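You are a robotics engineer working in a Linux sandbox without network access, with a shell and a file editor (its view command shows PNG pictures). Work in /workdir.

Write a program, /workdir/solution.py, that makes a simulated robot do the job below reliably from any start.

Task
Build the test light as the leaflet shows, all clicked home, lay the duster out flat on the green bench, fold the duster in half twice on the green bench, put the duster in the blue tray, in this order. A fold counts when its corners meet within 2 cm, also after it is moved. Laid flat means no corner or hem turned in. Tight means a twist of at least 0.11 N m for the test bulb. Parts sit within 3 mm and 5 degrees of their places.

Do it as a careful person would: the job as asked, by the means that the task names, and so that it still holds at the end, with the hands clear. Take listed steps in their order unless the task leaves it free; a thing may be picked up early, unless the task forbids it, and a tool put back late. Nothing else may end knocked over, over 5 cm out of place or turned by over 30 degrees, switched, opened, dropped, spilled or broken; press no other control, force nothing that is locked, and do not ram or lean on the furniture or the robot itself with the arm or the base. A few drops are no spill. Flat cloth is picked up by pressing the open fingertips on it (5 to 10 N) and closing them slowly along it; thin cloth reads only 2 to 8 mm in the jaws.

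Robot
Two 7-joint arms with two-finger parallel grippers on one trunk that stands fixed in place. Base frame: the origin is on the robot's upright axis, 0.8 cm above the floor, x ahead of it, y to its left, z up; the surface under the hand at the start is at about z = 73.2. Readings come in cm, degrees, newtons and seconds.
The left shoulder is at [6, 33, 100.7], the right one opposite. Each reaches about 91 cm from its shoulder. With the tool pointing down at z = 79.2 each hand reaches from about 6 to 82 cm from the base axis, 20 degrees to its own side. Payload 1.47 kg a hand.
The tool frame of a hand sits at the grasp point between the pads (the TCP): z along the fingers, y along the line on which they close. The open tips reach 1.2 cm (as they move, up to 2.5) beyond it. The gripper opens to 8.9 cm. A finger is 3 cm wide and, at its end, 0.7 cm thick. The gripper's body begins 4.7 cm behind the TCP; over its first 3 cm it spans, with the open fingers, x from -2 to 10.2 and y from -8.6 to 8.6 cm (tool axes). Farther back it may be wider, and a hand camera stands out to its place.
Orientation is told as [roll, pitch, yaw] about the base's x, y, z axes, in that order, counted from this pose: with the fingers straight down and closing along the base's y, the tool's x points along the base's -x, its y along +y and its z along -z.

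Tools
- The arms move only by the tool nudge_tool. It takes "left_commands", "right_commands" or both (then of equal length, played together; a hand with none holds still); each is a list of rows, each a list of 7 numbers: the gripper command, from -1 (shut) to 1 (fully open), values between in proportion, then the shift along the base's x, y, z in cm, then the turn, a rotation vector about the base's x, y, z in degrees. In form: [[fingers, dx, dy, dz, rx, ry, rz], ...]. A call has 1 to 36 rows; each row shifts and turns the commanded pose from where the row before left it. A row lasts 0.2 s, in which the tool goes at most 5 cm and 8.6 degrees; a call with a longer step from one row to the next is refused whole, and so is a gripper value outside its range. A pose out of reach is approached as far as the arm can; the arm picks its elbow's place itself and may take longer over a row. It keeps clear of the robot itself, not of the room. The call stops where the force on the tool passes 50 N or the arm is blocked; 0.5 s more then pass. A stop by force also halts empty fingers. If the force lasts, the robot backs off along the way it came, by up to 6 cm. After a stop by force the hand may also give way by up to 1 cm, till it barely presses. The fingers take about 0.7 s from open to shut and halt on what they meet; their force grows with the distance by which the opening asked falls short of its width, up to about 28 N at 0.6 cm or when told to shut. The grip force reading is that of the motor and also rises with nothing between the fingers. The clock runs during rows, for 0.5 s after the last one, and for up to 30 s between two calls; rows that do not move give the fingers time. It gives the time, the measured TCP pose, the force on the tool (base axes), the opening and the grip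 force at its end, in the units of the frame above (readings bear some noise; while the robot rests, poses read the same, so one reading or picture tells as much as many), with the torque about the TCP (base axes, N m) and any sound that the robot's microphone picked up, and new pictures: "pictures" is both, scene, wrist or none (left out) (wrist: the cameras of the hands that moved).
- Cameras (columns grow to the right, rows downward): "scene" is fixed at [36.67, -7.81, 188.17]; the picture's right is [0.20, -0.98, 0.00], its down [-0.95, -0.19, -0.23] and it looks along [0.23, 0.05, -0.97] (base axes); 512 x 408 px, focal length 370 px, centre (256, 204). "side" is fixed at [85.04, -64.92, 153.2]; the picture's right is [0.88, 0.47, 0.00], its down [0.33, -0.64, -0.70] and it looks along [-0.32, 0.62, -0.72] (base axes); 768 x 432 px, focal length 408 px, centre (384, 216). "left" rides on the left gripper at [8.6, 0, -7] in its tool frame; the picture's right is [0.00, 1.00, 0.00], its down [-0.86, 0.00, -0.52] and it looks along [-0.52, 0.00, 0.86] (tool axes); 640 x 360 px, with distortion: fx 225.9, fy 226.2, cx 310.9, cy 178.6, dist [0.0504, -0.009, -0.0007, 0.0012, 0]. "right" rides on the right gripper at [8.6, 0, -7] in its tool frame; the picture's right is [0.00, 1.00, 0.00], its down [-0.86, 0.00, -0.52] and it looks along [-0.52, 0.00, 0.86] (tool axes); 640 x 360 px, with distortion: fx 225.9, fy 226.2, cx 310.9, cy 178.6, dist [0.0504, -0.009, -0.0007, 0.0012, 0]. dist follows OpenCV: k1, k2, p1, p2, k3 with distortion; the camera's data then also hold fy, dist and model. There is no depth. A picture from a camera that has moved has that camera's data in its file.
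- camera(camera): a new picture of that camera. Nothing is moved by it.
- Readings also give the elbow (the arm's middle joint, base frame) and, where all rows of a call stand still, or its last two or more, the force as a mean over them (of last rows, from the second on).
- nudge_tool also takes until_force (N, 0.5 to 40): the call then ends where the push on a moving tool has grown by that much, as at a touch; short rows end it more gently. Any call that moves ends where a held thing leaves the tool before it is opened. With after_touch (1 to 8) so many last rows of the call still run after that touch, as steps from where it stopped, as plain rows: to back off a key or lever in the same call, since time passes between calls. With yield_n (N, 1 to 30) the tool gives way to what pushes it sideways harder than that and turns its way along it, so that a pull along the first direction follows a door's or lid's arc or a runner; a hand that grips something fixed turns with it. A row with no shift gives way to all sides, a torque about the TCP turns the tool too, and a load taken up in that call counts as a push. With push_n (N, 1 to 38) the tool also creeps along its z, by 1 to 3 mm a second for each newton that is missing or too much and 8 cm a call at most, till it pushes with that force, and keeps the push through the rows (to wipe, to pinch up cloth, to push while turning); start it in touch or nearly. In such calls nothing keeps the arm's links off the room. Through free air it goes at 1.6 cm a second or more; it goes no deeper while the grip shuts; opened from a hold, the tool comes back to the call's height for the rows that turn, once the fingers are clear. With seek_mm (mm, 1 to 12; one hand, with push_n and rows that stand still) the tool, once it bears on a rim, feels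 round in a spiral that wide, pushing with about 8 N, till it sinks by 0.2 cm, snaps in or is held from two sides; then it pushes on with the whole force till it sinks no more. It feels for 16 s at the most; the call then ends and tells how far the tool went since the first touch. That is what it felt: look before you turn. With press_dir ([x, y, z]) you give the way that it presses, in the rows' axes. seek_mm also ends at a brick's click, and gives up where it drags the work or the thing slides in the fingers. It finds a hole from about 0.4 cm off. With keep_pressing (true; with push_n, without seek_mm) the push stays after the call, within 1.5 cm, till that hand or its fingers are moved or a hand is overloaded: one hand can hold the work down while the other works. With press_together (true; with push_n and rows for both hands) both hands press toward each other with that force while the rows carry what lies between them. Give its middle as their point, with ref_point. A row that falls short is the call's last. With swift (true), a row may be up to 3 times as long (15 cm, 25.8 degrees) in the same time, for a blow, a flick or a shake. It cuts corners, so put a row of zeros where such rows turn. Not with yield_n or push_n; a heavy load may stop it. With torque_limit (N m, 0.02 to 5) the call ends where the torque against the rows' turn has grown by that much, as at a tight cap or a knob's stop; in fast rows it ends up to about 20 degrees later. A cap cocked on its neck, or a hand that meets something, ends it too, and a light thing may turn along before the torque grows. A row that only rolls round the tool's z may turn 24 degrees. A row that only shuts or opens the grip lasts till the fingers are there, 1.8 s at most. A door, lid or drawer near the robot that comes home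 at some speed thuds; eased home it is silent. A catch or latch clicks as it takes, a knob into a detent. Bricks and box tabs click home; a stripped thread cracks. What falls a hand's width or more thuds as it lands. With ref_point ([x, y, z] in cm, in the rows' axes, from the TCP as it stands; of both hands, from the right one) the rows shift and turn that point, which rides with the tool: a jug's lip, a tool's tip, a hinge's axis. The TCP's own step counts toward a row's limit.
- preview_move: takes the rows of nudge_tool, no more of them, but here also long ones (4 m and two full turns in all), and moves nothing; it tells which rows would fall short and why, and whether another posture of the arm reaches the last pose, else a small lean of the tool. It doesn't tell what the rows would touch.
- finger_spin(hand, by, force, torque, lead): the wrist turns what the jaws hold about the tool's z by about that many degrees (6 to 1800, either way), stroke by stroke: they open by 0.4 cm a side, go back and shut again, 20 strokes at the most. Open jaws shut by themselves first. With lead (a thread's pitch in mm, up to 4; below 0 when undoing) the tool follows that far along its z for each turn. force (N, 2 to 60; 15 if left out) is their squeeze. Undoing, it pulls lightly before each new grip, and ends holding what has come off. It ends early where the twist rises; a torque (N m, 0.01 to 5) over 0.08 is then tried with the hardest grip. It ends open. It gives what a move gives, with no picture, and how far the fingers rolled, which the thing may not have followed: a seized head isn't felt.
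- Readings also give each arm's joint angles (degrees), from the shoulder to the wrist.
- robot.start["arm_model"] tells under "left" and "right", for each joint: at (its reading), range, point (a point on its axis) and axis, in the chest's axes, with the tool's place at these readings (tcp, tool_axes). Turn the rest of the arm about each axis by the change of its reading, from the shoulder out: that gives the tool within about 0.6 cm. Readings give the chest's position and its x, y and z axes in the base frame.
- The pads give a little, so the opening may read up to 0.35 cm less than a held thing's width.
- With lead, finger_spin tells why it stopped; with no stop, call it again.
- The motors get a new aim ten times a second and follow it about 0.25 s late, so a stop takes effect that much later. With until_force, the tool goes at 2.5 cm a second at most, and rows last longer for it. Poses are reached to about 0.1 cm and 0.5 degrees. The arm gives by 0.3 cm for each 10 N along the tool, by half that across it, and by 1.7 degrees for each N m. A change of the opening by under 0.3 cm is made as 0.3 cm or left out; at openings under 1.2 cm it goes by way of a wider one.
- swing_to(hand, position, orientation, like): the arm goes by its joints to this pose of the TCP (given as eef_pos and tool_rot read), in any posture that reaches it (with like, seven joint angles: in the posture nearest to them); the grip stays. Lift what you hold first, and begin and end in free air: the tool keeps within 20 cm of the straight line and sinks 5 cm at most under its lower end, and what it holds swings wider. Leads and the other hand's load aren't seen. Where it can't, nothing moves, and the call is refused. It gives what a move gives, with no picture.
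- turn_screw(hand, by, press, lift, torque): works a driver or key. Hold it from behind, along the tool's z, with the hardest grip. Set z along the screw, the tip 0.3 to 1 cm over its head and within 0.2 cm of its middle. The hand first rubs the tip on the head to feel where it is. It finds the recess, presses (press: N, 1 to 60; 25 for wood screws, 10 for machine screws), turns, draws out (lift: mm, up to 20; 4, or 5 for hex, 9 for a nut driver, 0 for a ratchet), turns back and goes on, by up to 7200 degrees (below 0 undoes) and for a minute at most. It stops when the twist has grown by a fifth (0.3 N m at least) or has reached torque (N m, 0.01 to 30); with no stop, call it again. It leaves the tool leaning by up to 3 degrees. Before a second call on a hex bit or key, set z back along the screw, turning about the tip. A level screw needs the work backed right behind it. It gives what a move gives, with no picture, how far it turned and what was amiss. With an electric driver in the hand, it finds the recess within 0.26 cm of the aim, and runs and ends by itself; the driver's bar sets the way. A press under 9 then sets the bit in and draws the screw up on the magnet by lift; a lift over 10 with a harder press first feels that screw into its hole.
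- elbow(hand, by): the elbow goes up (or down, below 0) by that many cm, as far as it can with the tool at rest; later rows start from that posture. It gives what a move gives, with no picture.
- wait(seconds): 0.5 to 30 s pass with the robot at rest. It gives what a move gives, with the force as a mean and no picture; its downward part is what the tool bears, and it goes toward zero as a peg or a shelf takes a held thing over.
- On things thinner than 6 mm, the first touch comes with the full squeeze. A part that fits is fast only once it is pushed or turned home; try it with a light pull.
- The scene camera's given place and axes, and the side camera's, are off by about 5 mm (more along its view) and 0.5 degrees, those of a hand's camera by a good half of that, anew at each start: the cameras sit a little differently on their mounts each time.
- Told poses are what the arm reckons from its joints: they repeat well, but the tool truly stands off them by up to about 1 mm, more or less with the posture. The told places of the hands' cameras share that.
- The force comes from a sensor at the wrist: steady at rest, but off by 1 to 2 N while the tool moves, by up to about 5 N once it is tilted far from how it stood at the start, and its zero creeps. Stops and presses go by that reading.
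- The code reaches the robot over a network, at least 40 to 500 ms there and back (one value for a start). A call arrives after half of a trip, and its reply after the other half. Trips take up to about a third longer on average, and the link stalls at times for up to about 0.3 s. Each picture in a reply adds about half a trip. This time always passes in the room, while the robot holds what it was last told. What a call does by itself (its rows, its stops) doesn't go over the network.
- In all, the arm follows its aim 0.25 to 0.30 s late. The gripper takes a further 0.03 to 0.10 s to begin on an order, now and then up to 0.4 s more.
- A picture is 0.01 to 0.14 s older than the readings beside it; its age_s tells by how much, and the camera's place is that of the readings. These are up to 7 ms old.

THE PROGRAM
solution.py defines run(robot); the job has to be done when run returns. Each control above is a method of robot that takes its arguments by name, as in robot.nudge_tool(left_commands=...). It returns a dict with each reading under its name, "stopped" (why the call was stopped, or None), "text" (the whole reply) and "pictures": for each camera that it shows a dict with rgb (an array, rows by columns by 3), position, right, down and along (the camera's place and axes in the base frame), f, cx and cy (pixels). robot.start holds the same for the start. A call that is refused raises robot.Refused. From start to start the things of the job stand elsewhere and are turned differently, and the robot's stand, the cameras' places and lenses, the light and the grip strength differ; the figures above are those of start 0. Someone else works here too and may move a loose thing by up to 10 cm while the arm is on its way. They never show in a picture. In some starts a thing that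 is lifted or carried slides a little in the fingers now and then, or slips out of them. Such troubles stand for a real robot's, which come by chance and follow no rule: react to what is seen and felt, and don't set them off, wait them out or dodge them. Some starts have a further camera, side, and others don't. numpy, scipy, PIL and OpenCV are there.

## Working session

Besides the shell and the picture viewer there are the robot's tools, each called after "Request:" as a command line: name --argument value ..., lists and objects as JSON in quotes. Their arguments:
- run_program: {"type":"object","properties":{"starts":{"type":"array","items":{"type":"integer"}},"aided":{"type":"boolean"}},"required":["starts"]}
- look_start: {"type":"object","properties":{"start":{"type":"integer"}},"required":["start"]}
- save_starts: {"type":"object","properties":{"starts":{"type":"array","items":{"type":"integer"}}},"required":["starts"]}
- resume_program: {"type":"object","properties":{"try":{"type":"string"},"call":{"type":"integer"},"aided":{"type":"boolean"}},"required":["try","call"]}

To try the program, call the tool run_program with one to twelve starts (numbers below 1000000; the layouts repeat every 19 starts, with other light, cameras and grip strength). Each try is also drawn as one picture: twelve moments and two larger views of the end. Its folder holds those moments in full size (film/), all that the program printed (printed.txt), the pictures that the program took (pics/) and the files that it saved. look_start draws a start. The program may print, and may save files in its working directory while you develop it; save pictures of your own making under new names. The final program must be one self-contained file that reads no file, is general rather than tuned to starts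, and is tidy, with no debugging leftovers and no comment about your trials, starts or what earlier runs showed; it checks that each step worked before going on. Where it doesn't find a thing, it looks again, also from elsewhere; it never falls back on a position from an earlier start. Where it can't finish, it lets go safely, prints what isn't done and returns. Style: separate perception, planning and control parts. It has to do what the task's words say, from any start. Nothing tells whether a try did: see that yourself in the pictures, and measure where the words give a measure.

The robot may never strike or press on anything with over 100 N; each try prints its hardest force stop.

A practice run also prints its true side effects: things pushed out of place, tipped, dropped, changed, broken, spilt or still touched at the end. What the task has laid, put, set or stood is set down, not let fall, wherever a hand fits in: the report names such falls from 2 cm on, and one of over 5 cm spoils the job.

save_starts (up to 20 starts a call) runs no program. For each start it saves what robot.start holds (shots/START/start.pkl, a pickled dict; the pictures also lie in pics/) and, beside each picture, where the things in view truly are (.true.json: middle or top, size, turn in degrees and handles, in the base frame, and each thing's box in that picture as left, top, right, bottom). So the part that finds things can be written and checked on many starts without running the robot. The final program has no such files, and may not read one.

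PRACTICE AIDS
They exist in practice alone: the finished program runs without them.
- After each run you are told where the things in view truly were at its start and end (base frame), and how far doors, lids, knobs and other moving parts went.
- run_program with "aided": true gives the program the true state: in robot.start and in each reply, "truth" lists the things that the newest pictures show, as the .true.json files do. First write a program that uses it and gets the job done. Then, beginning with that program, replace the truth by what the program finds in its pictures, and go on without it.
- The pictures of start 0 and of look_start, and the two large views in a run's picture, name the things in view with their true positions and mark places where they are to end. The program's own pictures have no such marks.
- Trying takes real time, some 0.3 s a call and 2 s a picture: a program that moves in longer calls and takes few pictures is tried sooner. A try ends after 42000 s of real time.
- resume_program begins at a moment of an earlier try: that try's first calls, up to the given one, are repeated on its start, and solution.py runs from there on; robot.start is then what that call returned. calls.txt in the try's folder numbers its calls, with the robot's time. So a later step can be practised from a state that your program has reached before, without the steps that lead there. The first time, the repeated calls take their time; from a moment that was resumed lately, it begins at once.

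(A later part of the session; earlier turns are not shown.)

```bash
cd /workdir && diff -r src /tmp/src_195; for s in 231 159 221 230; do echo "== $s"; grep -n -B2 -A1 "stopped in" runs/196_start$s/log.txt | cut -c1-170; done; echo; grep -l "forearm" runs/1[5-9]*/printed.txt | tr '\n' ' '; ls -d runs/1[5-9]*_start* | cut -c6-8 | uniq -c | tr '\n' ' '
```

```text
diff -r src/80_duster.py /tmp/src_195/80_duster.py
185,188c185
<         """Scoops the hem up. A grip that misses a layer or bunches the hem is let go, though less readily each time.
< 
<         Two hands read alike on a smooth hem, so even a slight difference tells of a corner that is doubled or barely caught.
<         """
---
>         """Scoops the hem up. A grip that misses a layer or bunches the hem is let go, though less readily each time."""
192,193c189
<         is_uneven = self.misses < 3 and np.ptp([hand.opening for hand in team.hands]) > 0.025
<         if is_uneven or not all(max(thin, 0.1) < hand.opening < thick for hand in team.hands):
---
>         if not all(max(thin, 0.1) < hand.opening < thick for hand in team.hands):
== 231
29- 947 look 231 #324 f0 0.98 v62 0 a0.97 [-10.2  29.9] 
30- 983 look 231 #336 f0 0.97 v64 1 a0.98 [ 1.7 31.5] 
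31:1004    # 343 nudge_tool STOPPED stopped in row 2 (left hand): the force on the tool passed its limit at 51 N (the readings are from after the stop); the commanded pos
32:1004 PRINT #343 The duster: stopped in row 2 (left hand): the force on the tool passed its limit at 51 N (the readings are from after the stop); the commanded pose is 
33-1018 look 231 #354 f0 0.97 v67 0 a0.98 [ 1.7 31.4] 
--
38-1156   at edge #408 [-23.4  43.8   0.1] [-23.4  16.9  -0.2] 6.1 4.7
39-1160   plan l+-10:0/25:10>24r r+0:0/25:10>30 w0 c12
40:1163    # 411 nudge_tool STOPPED stopped in row 2 (left hand): the arm was blocked (forearm on something outside); the commanded pose is now the measured one
41:1163 PRINT #411 The duster: stopped in row 2 (left hand): the arm was blocked (forearm on something outside); the commanded pose is now the measured one; looking again
42-1187 look 231 #420 f0 0.98 v77 0 a1.00 [-9.8 30.1] 
== 159
11- 484 look 159 #144 f0 0.96 v33 1 a0.97 [-2.  26.6] 
12- 529   at edge #152 [-24.   43.7   0.1] [-23.9  17.4   0.2] 4.5 5.0
13: 535    # 154 nudge_tool STOPPED stopped in row 4 (left hand): the arm was blocked (forearm on something outside); the commanded pose is now the measured one
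14: 535 PRINT #154 The duster: stopped in row 4 (left hand): the arm was blocked (forearm on something outside); the commanded pose is now the measured one; looking again
15: 536    # 155 nudge_tool STOPPED stopped in row 3 (left hand): the arm was blocked (forearm on something outside); the commanded pose is now the measured one
16- 553 look 159 #163 f0 0.95 v36 1 a0.97 [-10.3  30.6] 
--
18- 606   plan l-0:0/25:10>24r r-0:0/17:10>30 w0 c14
19- 623   scoop #175 l 0.0 0.16 y38 z 1.8
20: 637    # 177 nudge_tool STOPPED stopped in row 9 (left hand): the arm was blocked (forearm on something outside); the commanded pose is now the measured one
21: 637 PRINT #177 The duster: stopped in row 9 (left hand): the arm was blocked (forearm on something outside); the commanded pose is now the measured one; looking again
22: 639    # 178 nudge_tool STOPPED stopped in row 2 (left hand): the arm was blocked (forearm on something outside); the commanded pose is now the measured one
23- 653 look 159 #184 f0 0.95 v39 0 a0.94 [-10.8  27.3] 
24: 670    # 188 nudge_tool STOPPED stopped in row 8 (left hand): the force on the tool passed its limit at 72 N (the readings are from after the stop); the commanded pos
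25- 686 look 159 #193 f0 0.91 v40 0 a0.87 [-10.8  27.9] 
--
30- 896   at edge #249 [-23.4  43.8   0.1] [-23.8  17.8   0.5] 3.7 4.4
31- 901   plan l-0:0/25:0>24r r-0:0/17:10>30 w0 c17
32: 903    # 252 nudge_tool STOPPED stopped in row 1 (left hand): the arm was blocked (forearm on something outside); the commanded pose is now the measured one
33: 903 PRINT #252 The duster: stopped in row 1 (left hand): the arm was blocked (forearm on something outside); the commanded pose is now the measured one; looking again
34: 905    # 253 nudge_tool STOPPED stopped in row 3 (left hand): the arm was blocked (forearm on something outside); the commanded pose is now the measured one
35- 921 look 159 #262 f0 0.96 v51 1 a0.99 [-10.   30.4] 
== 221
5- 218 look 221 #76 f0 0.51 v22 0 a0.49 [ 9.5 29.4] 
6- 268 look 221 #85 f0 0.70 v23 0 a0.69 [-5.3 24.4] 
7: 276    # 88 nudge_tool STOPPED stopped in row 3 (left hand): the force on the tool passed its limit at 50 N (the readings are from after the stop); the commanded pose 
8: 276 PRINT #88 The duster: stopped in row 3 (left hand): the force on the tool passed its limit at 50 N (the readings are from after the stop); the commanded pose is no
9- 284 look 221 #93 f0 0.70 v24 0 a0.70 [-5.4 24.3] 
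== 230
23- 867   plan l+-10:0/25:10>18 r+0:0/25:10>24 w0 c18
24- 880   scoop #251 l 0.15 0.15 y42 z 3.4 2.3
25: 887    # 253 nudge_tool STOPPED stopped in row 7 (left hand): the arm was blocked (arm near the robot's body); the commanded pose is now the measured one
26: 887 PRINT #253 The duster: stopped in row 7 (left hand): the arm was blocked (arm near the robot's body); the commanded pose is now the measured one; looking again.
27- 902 look 230 #263 f0 0.96 v56 0 a0.96 [-9.8 30.2] 

runs/160_start83/printed.txt runs/160_start93/printed.txt runs/165_start107/printed.txt runs/176_start183/printed.txt runs/181_start172/printed.txt runs/182_start172/printed.txt runs/183_start172/printed.txt runs/195_start231/printed.txt runs/196_start159/printed.txt runs/196_start231/printed.txt       1 150       1 151       1 152       1 153       1 154       1 155       1 156       1 157      12 158       1 159      12 160       1 161      12 162       1 163       1 164      12 165       1 166       1 167      12 168       1 170      12 171       1 172      12 173       1 175      12 176       1 177       1 178       1 179      12 180       1 181       1 182       1 183       1 184      12 185       1 187      12 188       1 189       4 191       1 192       1 193       1 194      12 195      12 196 
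```

```bash
cd /workdir && cat src/70_cell.py | sed -n 1,140p; cat src/90_run.py; sed -n 1,60p dev/hooks.py
```

```text
class Workcell:
    """Both hands at the bench, with what they have seen of it. One hand works while the other is parked."""

    def __init__(self, link):
        self.link = link
        self.left, self.right = self.hands = Hand(link, "left"), Hand(link, "right")
        self.scene, self.parked = None, []

    def other(self, hand):
        return self.right if hand is self.left else self.left

    def rounds(self, count):
        """Counts the rounds of a step, as long as there is time for the job."""
        for number in range(count):
            if self.link.reading["clock"] > TIME_LIMIT:
                raise Failure("the job takes too long")
            yield number

    def find_bench(self):
        """Finds the board, which sets the work frame: first roughly, then closely with each hand."""
        for shift in ((0, 0, 0), (-6, 0, 4), (14, 0, 0)):
            for hand in self.hands if any(shift) else ():
                hand.move(shifted(hand.aim, shift))
            picture = self.link.call("camera", camera="scene")["pictures"]["scene"]
            views = [hand.view() for hand in self.hands] + [View(picture, View.told_pose(picture))]
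            frame, share = find_board(views, (15, -65), (100, 65), USUAL_BENCH_HEIGHT + np.arange(-3, 4), range(-45, 46, 3), 0.5)
            if share > 0.45:
                break
        else:
            raise Failure("the test light's board is nowhere to be seen")
        self.left.frame = self.right.frame = frame
        for hand in (self.right, self.left):
            self.scene = Scene([view.placed_in(self.right.frame) for view in views])
            self.park(hand)
            self.use(hand)

    def park(self, hand):
        if hand not in self.parked:
            space = self.scene.space()
            hand.travel(space, space.parking(hand))
            self.parked.append(hand)

    def use(self, hand):
        """Gets the other hand out of the way and this one ready."""
        self.park(self.other(hand))
        self.parked = [self.other(hand)]
        for attempt in range(3):
            if not hand.is_calibrated:
                try:
                    self.calibrate(hand, attempt)
                except Mishap as mishap:
                    print(f"Finding the board with the {hand.side} hand: {mishap}")
        if not hand.is_calibrated:
            raise Failure("the board can't be measured")
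        return hand

    def look(self, hand, points, distance, direction=UP, roll=None):
        """A view of the points through the hand's camera."""
        space = self.scene.space(more=[hand.stands])
        for roll in (roll, 0, 80, -80):
            with suppress(NoWay):
                hand.travel(space, space.viewpoint(hand, points, distance, direction, roll), FULL_OPENING)
                hand.rest()
                return hand.view()
        raise Mishap("there is no clear way for the hand's camera")

    def calibrate(self, hand, attempt):
        """Measures the board's place for this hand, and its camera's mount, from two far and five near views."""
        top, outward = BOARD[1::2], hand.outward((0, 0)) + 50 * attempt
        views = [self.look(hand, top * [2, 1.5, 1], 29, roll=-40 + 30 * attempt)]
        board, share = find_board(views, (-22, -28), (22, 28), np.arange(-3.5, 4, 0.5), range(-8, 9), 0.25)
        if share < 0.35:
            raise Mishap("the board isn't where it seemed to be")
        hand.frame, views = hand.frame @ board, [views[0].placed_in(board)]
        for distance, roll, side, slant in ((28, 40, 180, 0.35), (17, 110, 90, 0.5), (17, 55, 180, 0.5), (17, 0, 0, 0),
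                                            (17, -55, -90, 0.5), (17, -110, 180, 0.5)):
            views.append(self.look(hand, top, distance, at_height(heading(outward + side) * slant, 1), roll))
        board, hand.mount = calibrate(views, hand.told_mount)
        hand.frame, hand.is_calibrated = hand.frame @ board, True
        if not self.other(hand).is_calibrated:
            self.other(hand).frame = hand.frame

    def survey(self, hand, wide=False):
        """Looks the bench over for the loose parts and the clutter."""
        xs, ys = ((-13, 3, 18), (-26, -4, 18, 38)) if wide else ((-11, 12), (-9, 15))
        patches = [slab(20, 30, 0, 1) + (x, y, 0) for row, x in enumerate(xs) for y in ys[::1 - 2 * (row % 2)]]
        views = []
        for patch in patches:
            try:
                views.append(self.look(hand, patch, 27))
            except Mishap as mishap:
                print(f"Looking the bench over: {mishap}")
        if not views:
            raise Mishap("the bench can't be looked over")
        self.scene.update(views, (-30, ys[0] - 17), (xs[-1] + 12, ys[-1] + 17))


def do_job(cell, to_do):
    """Works through the job and strikes each finished step off the list."""
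    cell.find_bench()
    builder = Builder(cell)
    for part in KIT:
        builder.fit(part)
        to_do.pop(0)
    builder.check_catches()
    Folder(cell).finish()
    to_do.pop(0)
    builder.check_catches()


def run(robot):
    cell = Workcell(Link(robot))
    to_do = [f"fit the {part.name}" for part in KIT]
    to_do += ["lay the duster flat, fold it twice and put it in the tray", "check the catches"]
    try:
        do_job(cell, to_do)
    except (Failure, Mishap) as trouble:
        print(f"Stopped because {trouble}. Not done: {'; '.join(to_do)}.")
    for hand in cell.hands if cell.scene else ():
        try:
            hand.let_go()
            cell.park(hand)
        except Mishap as mishap:
            print(f"The {hand.side} hand isn't parked: {mishap}.")

# ---------------- dev hooks ----------------
import os,time,json,glob,pickle
np.set_printoptions(precision=2,suppress=True,linewidth=190)
_T0=time.time(); _LOG=open('log.txt','w') if 'runs' in os.getcwd() else None
def log(*a): print('%4.0f'%(time.time()-_T0),*a,file=_LOG,flush=True)
def start_id(): return int(os.getcwd().split('start')[-1].split('_')[0])
def shot_truth(i):
    T={}
    for f in glob.glob(f'/workdir/shots/{i}/pics/*.true.json'):
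        for t in json.load(open(f))['things']:
            if t['name']=='blue tray' and 'top' not in t: continue
            T[t['name']]=t
    return T
def true_frame(T):
    b=T['green bench']; return pose_of(b['top'],turn(UP*(b['yaw']+90)))@pose_of([-12.5,18.5,0])
TRUTH={}; _N=[0]; LIMIT=[1500]
_call=Link.call
def _logged(self,name,**kw):
    _N[0]+=1
    if _N[0]==1: LIMIT.append(time.time())
    if time.time()-LIMIT[1]>LIMIT[0]: raise TimeoutError('watchdog')
    try: r=_call(self,name,**kw)
    except Mishap as e: log('   #',_N[0],e); raise
    for t in r.get('truth') or []:
        if t['name']=='blue tray' and 'top' not in t: continue
        TRUTH[t['name']]=t
    if r.get('stopped') and 'asked' not in r['stopped'] and 'seek_mm' not in kw: log('   #',_N[0],name,'STOPPED',r['stopped'])
    return r
Link.call=_logged
_V=[0]
def keep(v,tag,**extra):
    os.makedirs('v',exist_ok=True)
    d=dict(png=cv2.imencode('.png',v.rgb[...,::-1])[1],f=v.focal[0],fy=v.focal[1],cx=v.centre[0],cy=v.centre[1],dist=v.distortion,pose=v.pose,tool=v.tool,opening=v.opening,truth=dict(TRUTH),call=_N[0],**extra)
    pickle.dump(d,open('v/%03d_%s.pkl'%(_V[0],tag),'wb')); _V[0]+=1
def loadv(f):
    d=pickle.load(open(f,'rb')); d['rgb']=cv2.imdecode(d['png'],1)[...,::-1]; v=View(d,d['pose'],d['tool'],d['opening']); v.d=d; return v
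def extra(r): return ' | '.join(l.split('; the commanded')[0] for l in r['text'].split('\n') if not l.startswith(('left_','right_','chest','clock','right joints','left joints','stops so far')))
def fix_start(robot):
    """resume support"""
    d=pickle.load(open(f'/workdir/shots/{start_id()%19}/start.pkl','rb'))
    if 'arm_model' not in robot.start or robot.start.get('clock',1)>0:
        r=robot.wait(seconds=1); r['arm_model']=d['arm_model']
        r['pictures']={c:robot.camera(camera=c)['pictures'][c] for c in('left','right','scene')}
        robot.start=r
def rig(robot):
    fix_start(robot)
    L=Link(robot); T=shot_truth(start_id()); F=true_frame(T); TRUTH.update(T)
    l,r=Hand(L,'left'),Hand(L,'right'); l.frame=r.frame=F
    for h in (l,r): h.asked=0 if h.read('grasp_force')>8 else h.opening
    for t in robot.start.get('truth') or []:
        if t['name']!='blue tray': TRUTH[t['name']]=t
    return L,l,r,F
def tipp(p,R,w): return pose_of(np.array(p,float)-R[:,2]*tip_reach(w),R)
def heard(r): return ' '.join(l for l in r['text'].split('\n') if l.startswith('heard'))
TN={HOLDER:'bulb holder',RING:'skirt ring',BULB:'test bulb',SWITCH:'switch module',FUSE:'fuse bridge',PROBE:'probe terminal',NEON:'pilot neon'}

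def _rays(self, pixels):
    flat = ((np.asarray(pixels, float) - self.centre) / self.focal).reshape(-1, 1, 2)
    return unit(at_height(cv2.undistortPoints(flat, np.eye(3), self.distortion).reshape(np.shape(pixels)), 1)) @ self.pose[:3, :3].T
```

```bash
cd /workdir && ./build.sh && cp runs/195_start226/solution.py solution.py && grep -c "dev hooks" solution.py; cat > dev/blk.py <<'E'
import sys; sys.path.insert(0,'dev')
from rect import *
np.set_printoptions(suppress=True,precision=1,linewidth=200)
F=true_frame({'green bench':dict(top=[59.1,-35.8,73.3],yaw=-97)})
for n in ('639_left','648_left','662_left','671_left'):
    f='runs/195_start231/pics/'+n; p=json.load(open(f+'.json')); p['rgb']=cv2.imread(f+'.png')[...,::-1].copy(); v=View(p,inverse(F)@View.told_pose(p))
    o=Outline.find([v],'yellow',.15,(-30,0),(30,60)); print(n,v.eye,o.points.min(0),o.points.max(0))
c,S=state('162_start98/c612'); P=FoldPlanner(S,c.hands); h=c.left; print('wall',S.high,'sh',h.shoulder)
for y in (24,27,30.3):
    for s in itertools.islice(P.scoops(h,(P.edge-1.45,y),13.6-CORNER_INSETS[0]),3):
        T=s.taking(np.array([P.edge-1.45,y,0]),BACK); J=h.arm.solve(h.frame@T)[0]
        print(y,s.facing,s.roll,s.lean,s.last_lean,'c%.1f'%s.cost,'j5',J[:5,4],'j6',J[:5,5],'room',P.spaces[h].elbow_room(h,J).min().round(1))
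E
python dev/blk.py; grep -h "at edge" runs/1[5-8]*/log.txt | awk '{print int($6)}' | sort -n | uniq -c | tr '\n' ' '; for f in runs/160_start83 runs/160_start93 runs/165_start107 runs/176_start183; do echo $f; grep -B3 "PRINT.*forearm" $f/log.txt | cut -c1-130 | head -3; done
```

```text
0
639_left [-8.7 20.2 37.8] [-15.4   7.5] [16.5 39. ]
648_left [-13.4  41.   14. ] [-15.6  17.6] [13.9 38. ]
662_left [ 5.8 31.6 37.8] [-23.5  16. ] [ 3.8 44.4]
671_left [-19.1  51.   14. ] [-23.8  24.9] [ 4.  44.2]
wall [47.5 67.8] sh [-48.8  43.   26.9]
24 -1 10 25 10 c2.4 j5 [ -39.9 -109.9 -106.7  -52.9  -11.4] j6 [19.3 16.5 15.9 16.1 10.4] room 23.7
24 -1 17 20 10 c5.6 j5 [-45.6 -84.  -80.  -55.1 -11.4] j6 [27.9 22.6 22.9 25.6 10.4] room 23.6
24 1 -17 20 10 c5.6 j5 [ 62.7 123.2 117.6  76.9 -11.4] j6 [15.2 13.4 12.2 12.5 10.4] room 23.4
27 -1 10 25 10 c2.7 j5 [ -41.  -119.4 -116.1  -55.4   -6.7] j6 [17.2 14.6 13.7 13.5 10. ] room 24.2
27 -1 17 20 10 c5.8 j5 [-48.9 -91.7 -87.1 -59.2  -6.7] j6 [25.6 20.7 20.7 23.1 10. ] room 23.8
27 1 -17 20 10 c5.8 j5 [ 58.7 114.7 109.3  71.8  -6.7] j6 [18.1 15.3 14.4 15.3 10. ] room 24.2
30.3 -1 10 25 10 c2.8 j5 [ -41.8 -130.5 -127.3  -57.8   -1.3] j6 [14.7 12.6 11.4 10.5  9.9] room 24.3
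30.3 1 -10 25 10 c2.8 j5 [ 42.  136.1 133.   58.8  -1.3] j6 [13.4 11.7 10.4  9.   9.8] room 24.2
30.3 -1 17 20 10 c5.9 j5 [ -52.6 -100.7  -95.6  -63.9   -1.3] j6 [22.8 18.5 18.1 20.1  9.9] room 24.5
      1 18       3 21       1 26       1 32       1 35      29 36       6 37       3 39      12 40      41 43       7 44 runs/160_start83
1243   plan l-0:0/25:10>18 r-0:0/15:10>30 w0 c11
1254   scoop #680 l 0.15 0.15 y35 z 3.6 3.5
1276    # 682 nudge_tool STOPPED stopped in row 15 (left hand): the arm was blocked (forearm on something outside); the commanded 
runs/160_start93
1473   at edge #770 [-24.5  40.4  -4.1] [-25.   13.3  -3.8] 4.4 4.6
1479   plan l+0:0/25:10>18 r+0:0/25:10>30 w0 c18
1480    # 773 nudge_tool STOPPED stopped in row 1 (left hand): the arm was blocked (forearm on something outside); the commanded p
runs/165_start107
1169   plan l-17:0/15:-12>30 r-24:0/15:10>30 w-180 c23
1179   scoop #604 l 0.0 0.1 y35 z 2.1 1.3
1185    # 606 nudge_tool STOPPED stopped in row 1 (left hand): the arm was blocked (forearm on something outside); the commanded p
runs/176_start183
 599   plan l-0:0/25:10>18r w-0 c6
 620   scoop #197 l 0.31 y21 z 4.0 3.6 3.6 2.2
 709    # 201 nudge_tool STOPPED stopped in row 23 (left hand): the arm was blocked (forearm on something outside); the commanded 
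```

```bash
cd /workdir && cat > dev/str.py <<'E'
exec(open('dev/toe.py').read().split('for k in map')[0])
for k in map(int,sys.argv[1:]):
    c,S=state(seen[k]); P=FoldPlanner(S,c.hands); C=P.first_fold(27.2,THIN_OVERHANG); h=c.left
    if not C: print(k,'none'); continue
    J=h.arm.solve(h.frame@C.taking[:,0])[0]
    print(k,'y%.0f'%C.start[1],ds(C),'wall%.0f'%(S.high[1]-h.shoulder[1]),J[:5,4].round().astype(int),J[:5,5].round().astype(int))
E
(python dev/str.py 3 12 0 1 2 4 5 6 7 8 & python dev/str.py 9 10 11 13 14 15 16 17 18; wait) | sort -n; python - <<'E'
import glob,re,collections
R=collections.defaultdict(list)
for f in sorted(glob.glob('/workdir/runs/1[5-9][0-9]_start*/log.txt')):
    k=int(f.split('start')[1].split('/')[0])%19; L=open(f,errors='ignore').read().splitlines()
    for i,l in enumerate(L):
        m=re.search(r'at edge #\d+ \[\s*\S+\s+(\S+)',l)
        if m and int(f[14:17])>=158:
            p=re.search(r'plan (l\S+?):',L[i+1]); R[k].append('%.0f%s%s'%(float(m[1])-13.4,p[1] if p else '','!'*any('blocked' in x for x in L[i+1:i+4])))
for k in sorted(R): print(k,*R[k])
E
```

```text
0 y30 l+-10,0/25,10>24r r+0,0/25,10>30 -12,27 w0 c5 wall31 [ 42 115 112  54   7] [17 13 12 14  9]
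1 y23 l+0,0/25,10>30 r+17,17/20,10>30 -8,27 w0 c12 wall54 [30 99 96 47 28] [14 18 17 12 15]
2 y27 l+-10,0/25,0>24r r+0,0/25,10>30 -12,27 w0 c9 wall34 [ 20 111 107  45   0] [30 14 13 17 28]
3 y30 l+-10,0/25,10>30 r+0,0/25,10>24 -7,27 w-180 c8 wall25 [ 42 138 135  59  -2] [13 11 10  9 10]
4 y23 l+-17,0/20,10>30 r+0,0/25,10>24 -7,27 w-180 c10 wall23 [ 63 130 125  79 -14] [13 11 10 10 12]
5 y30 l+-24,0/20,-12>30 r+0,0/25,10>24 -7,27 w-180 c17 wall30 [34 74 71 52 -2] [41 31 32 36 40]
6 y27 l+-17,0/20,0>30 r+0,0/25,10>24 -7,27 w-180 c11 wall23 [ 45 126 121  81   0] [24 15 13 12 22]
7 y30 l+-17,0/20,10>24r r+0,0/25,10>30 -4,27 w0 c13 wall17 [ 63 131 126  80 -13] [13 12 10 10 12]
8 y30 l+-10,0/25,0>24r r+0,0/25,10>30 -12,27 w0 c9 wall28 [ 25 132 129  61   0] [24 14 13 10 23]
9 y23 l+-10,0/25,10>24r r+0,0/25,10>30 -12,27 w0 c5 wall42 [37 99 96 46 12] [21 14 14 18 11]
10 y30 l+-10,0/25,10>24r r+0,0/25,10>30 -12,27 w0 c5 wall33 [ 37 104 100  47   9] [20 14 14 17 12]
11 y23 l+-10,0/25,10>30 r+0,0/25,10>24 -7,27 w-180 c6 wall29 [ 38 133 129  50  -4] [14  8  7 10 12]
12 y23 l-24,0/20,-12>30 r-0,0/15,10>24 -7,27 w-180 c24 wall17 [-20 -47 -46 -36  11] [47 41 42 45 38]
13 y30 l+-10,0/25,10>24r r+0,0/25,10>30 -12,27 w0 c8 wall32 [ 40 112 108  53  10] [19 16 15 16 10]
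14 y27 l+-17,0/20,10>30 r+0,0/25,10>24r -4,27 w-180 c9 wall16 [ 61 126 120  74 -15] [13  8  8 10 14]
15 y30 l+-10,0/25,10>24r r+0,0/25,10>30 -12,27 w0 c5 wall34 [ 37 101  98  46  10] [21 14 14 17 12]
16 y30 l+-17,0/20,-12>24r r+0,0/20,10>30 -12,27 w0 c17 wall36 [23 68 64 44 -8] [37 28 29 33 38]
17 y30 l+-10,0/25,10>24r r+0,0/25,10>30 -12,27 w0 c6 wall23 [ 37 129 125  48  -3] [15  8  7 11 13]
18 y30 l+-10,0/25,10>24r r+0,0/25,10>30 -12,27 w0 c5 wall26 [ 37 119 114  47   0] [17  9  8 13 13]
0 30l+-10 30l+-10 30l+-10
1 23l+-10 24l-24 23l+-10 23l+0 23l+0 24l-24! 5l-24! 19l-24 13l-10 23l-24 8l-0 8l-0 8l-0
2 27l+-10 27l+-10 27l+-10 27l+-10 30l+-10!
3 23l+-10 27l+-10 30l+-10 30l+-10! 24l+-17
4 31l+-10 30l+-10 30l+-10
5 30l+-17 30l+-17 30l+-24 30l+-24 30l+-17 30l+-24 30l+-24
6 30l+-10 30l+-10 23l+-17 30l+-10 23l+-17 26l+-17 30l+-10 26l+-17
7 24l-0! 23l-17 23l-0 24l-17 24l-0 27l+-17! 26l-0 30! 27l-0! 30l-0! 23l+-24
8 31l+-10 31l+-10 31l+-10 30l+-10
9 30l+0 31l+-10 30l+0
10 30l+-10 31l+-10 30l+-10
11 23l+-10 23l+-10 30l+-10 23l+-10
12 23l-10 24l-17! 26l-24! 23l-0! 23l-0! 22l-0 23 24l-24 23l-24 23l-24 23l-24 23l-17 24l-24 23l-24 23l-10 23l-10
13 30l+-10 30l+-10
14 24l+-17 24l+-17 23l+-17 23l+-17 23l+-17 23l+0 23l+-17 27l+-17 23l+0
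15 30l+-10 30l+-10 30l+-10 30l+-10 30l+-10
16 27l+-17 27l+-17 30l+-17 30l+-17 30l+-17 30l+-17 30l+-17 30l+-17 26l+-17 30l+-17 30l+-17 30l+-17
17 27l+0! 27l+0! 31l+-10 30l+-10
18 27l+-10 27l+-10 30l+-10 30l+-10
```

```bash
cd /workdir && ./build.sh && awk 'length>130' src/*.py; grep -c "dev hooks\|pickle\|open(" solution.py; diff solution.py runs/195_start226/solution.py; cp -r src /tmp/src_197
```

```text
0
2367,2370c2367
<         """Scoops the hem up. A grip that misses a layer or bunches the hem is let go, though less readily each time.
< 
<         Two hands read alike on a smooth hem, so even a slight difference tells of a corner that is doubled or barely caught.
<         """
---
>         """Scoops the hem up. A grip that misses a layer or bunches the hem is let go, though less readily each time."""
2374,2375c2371
<         is_uneven = self.misses < 3 and np.ptp([hand.opening for hand in team.hands]) > 0.025
<         if is_uneven or not all(max(thin, 0.1) < hand.opening < thick for hand in team.hands):
---
>         if not all(max(thin, 0.1) < hand.opening < thick for hand in team.hands):
```

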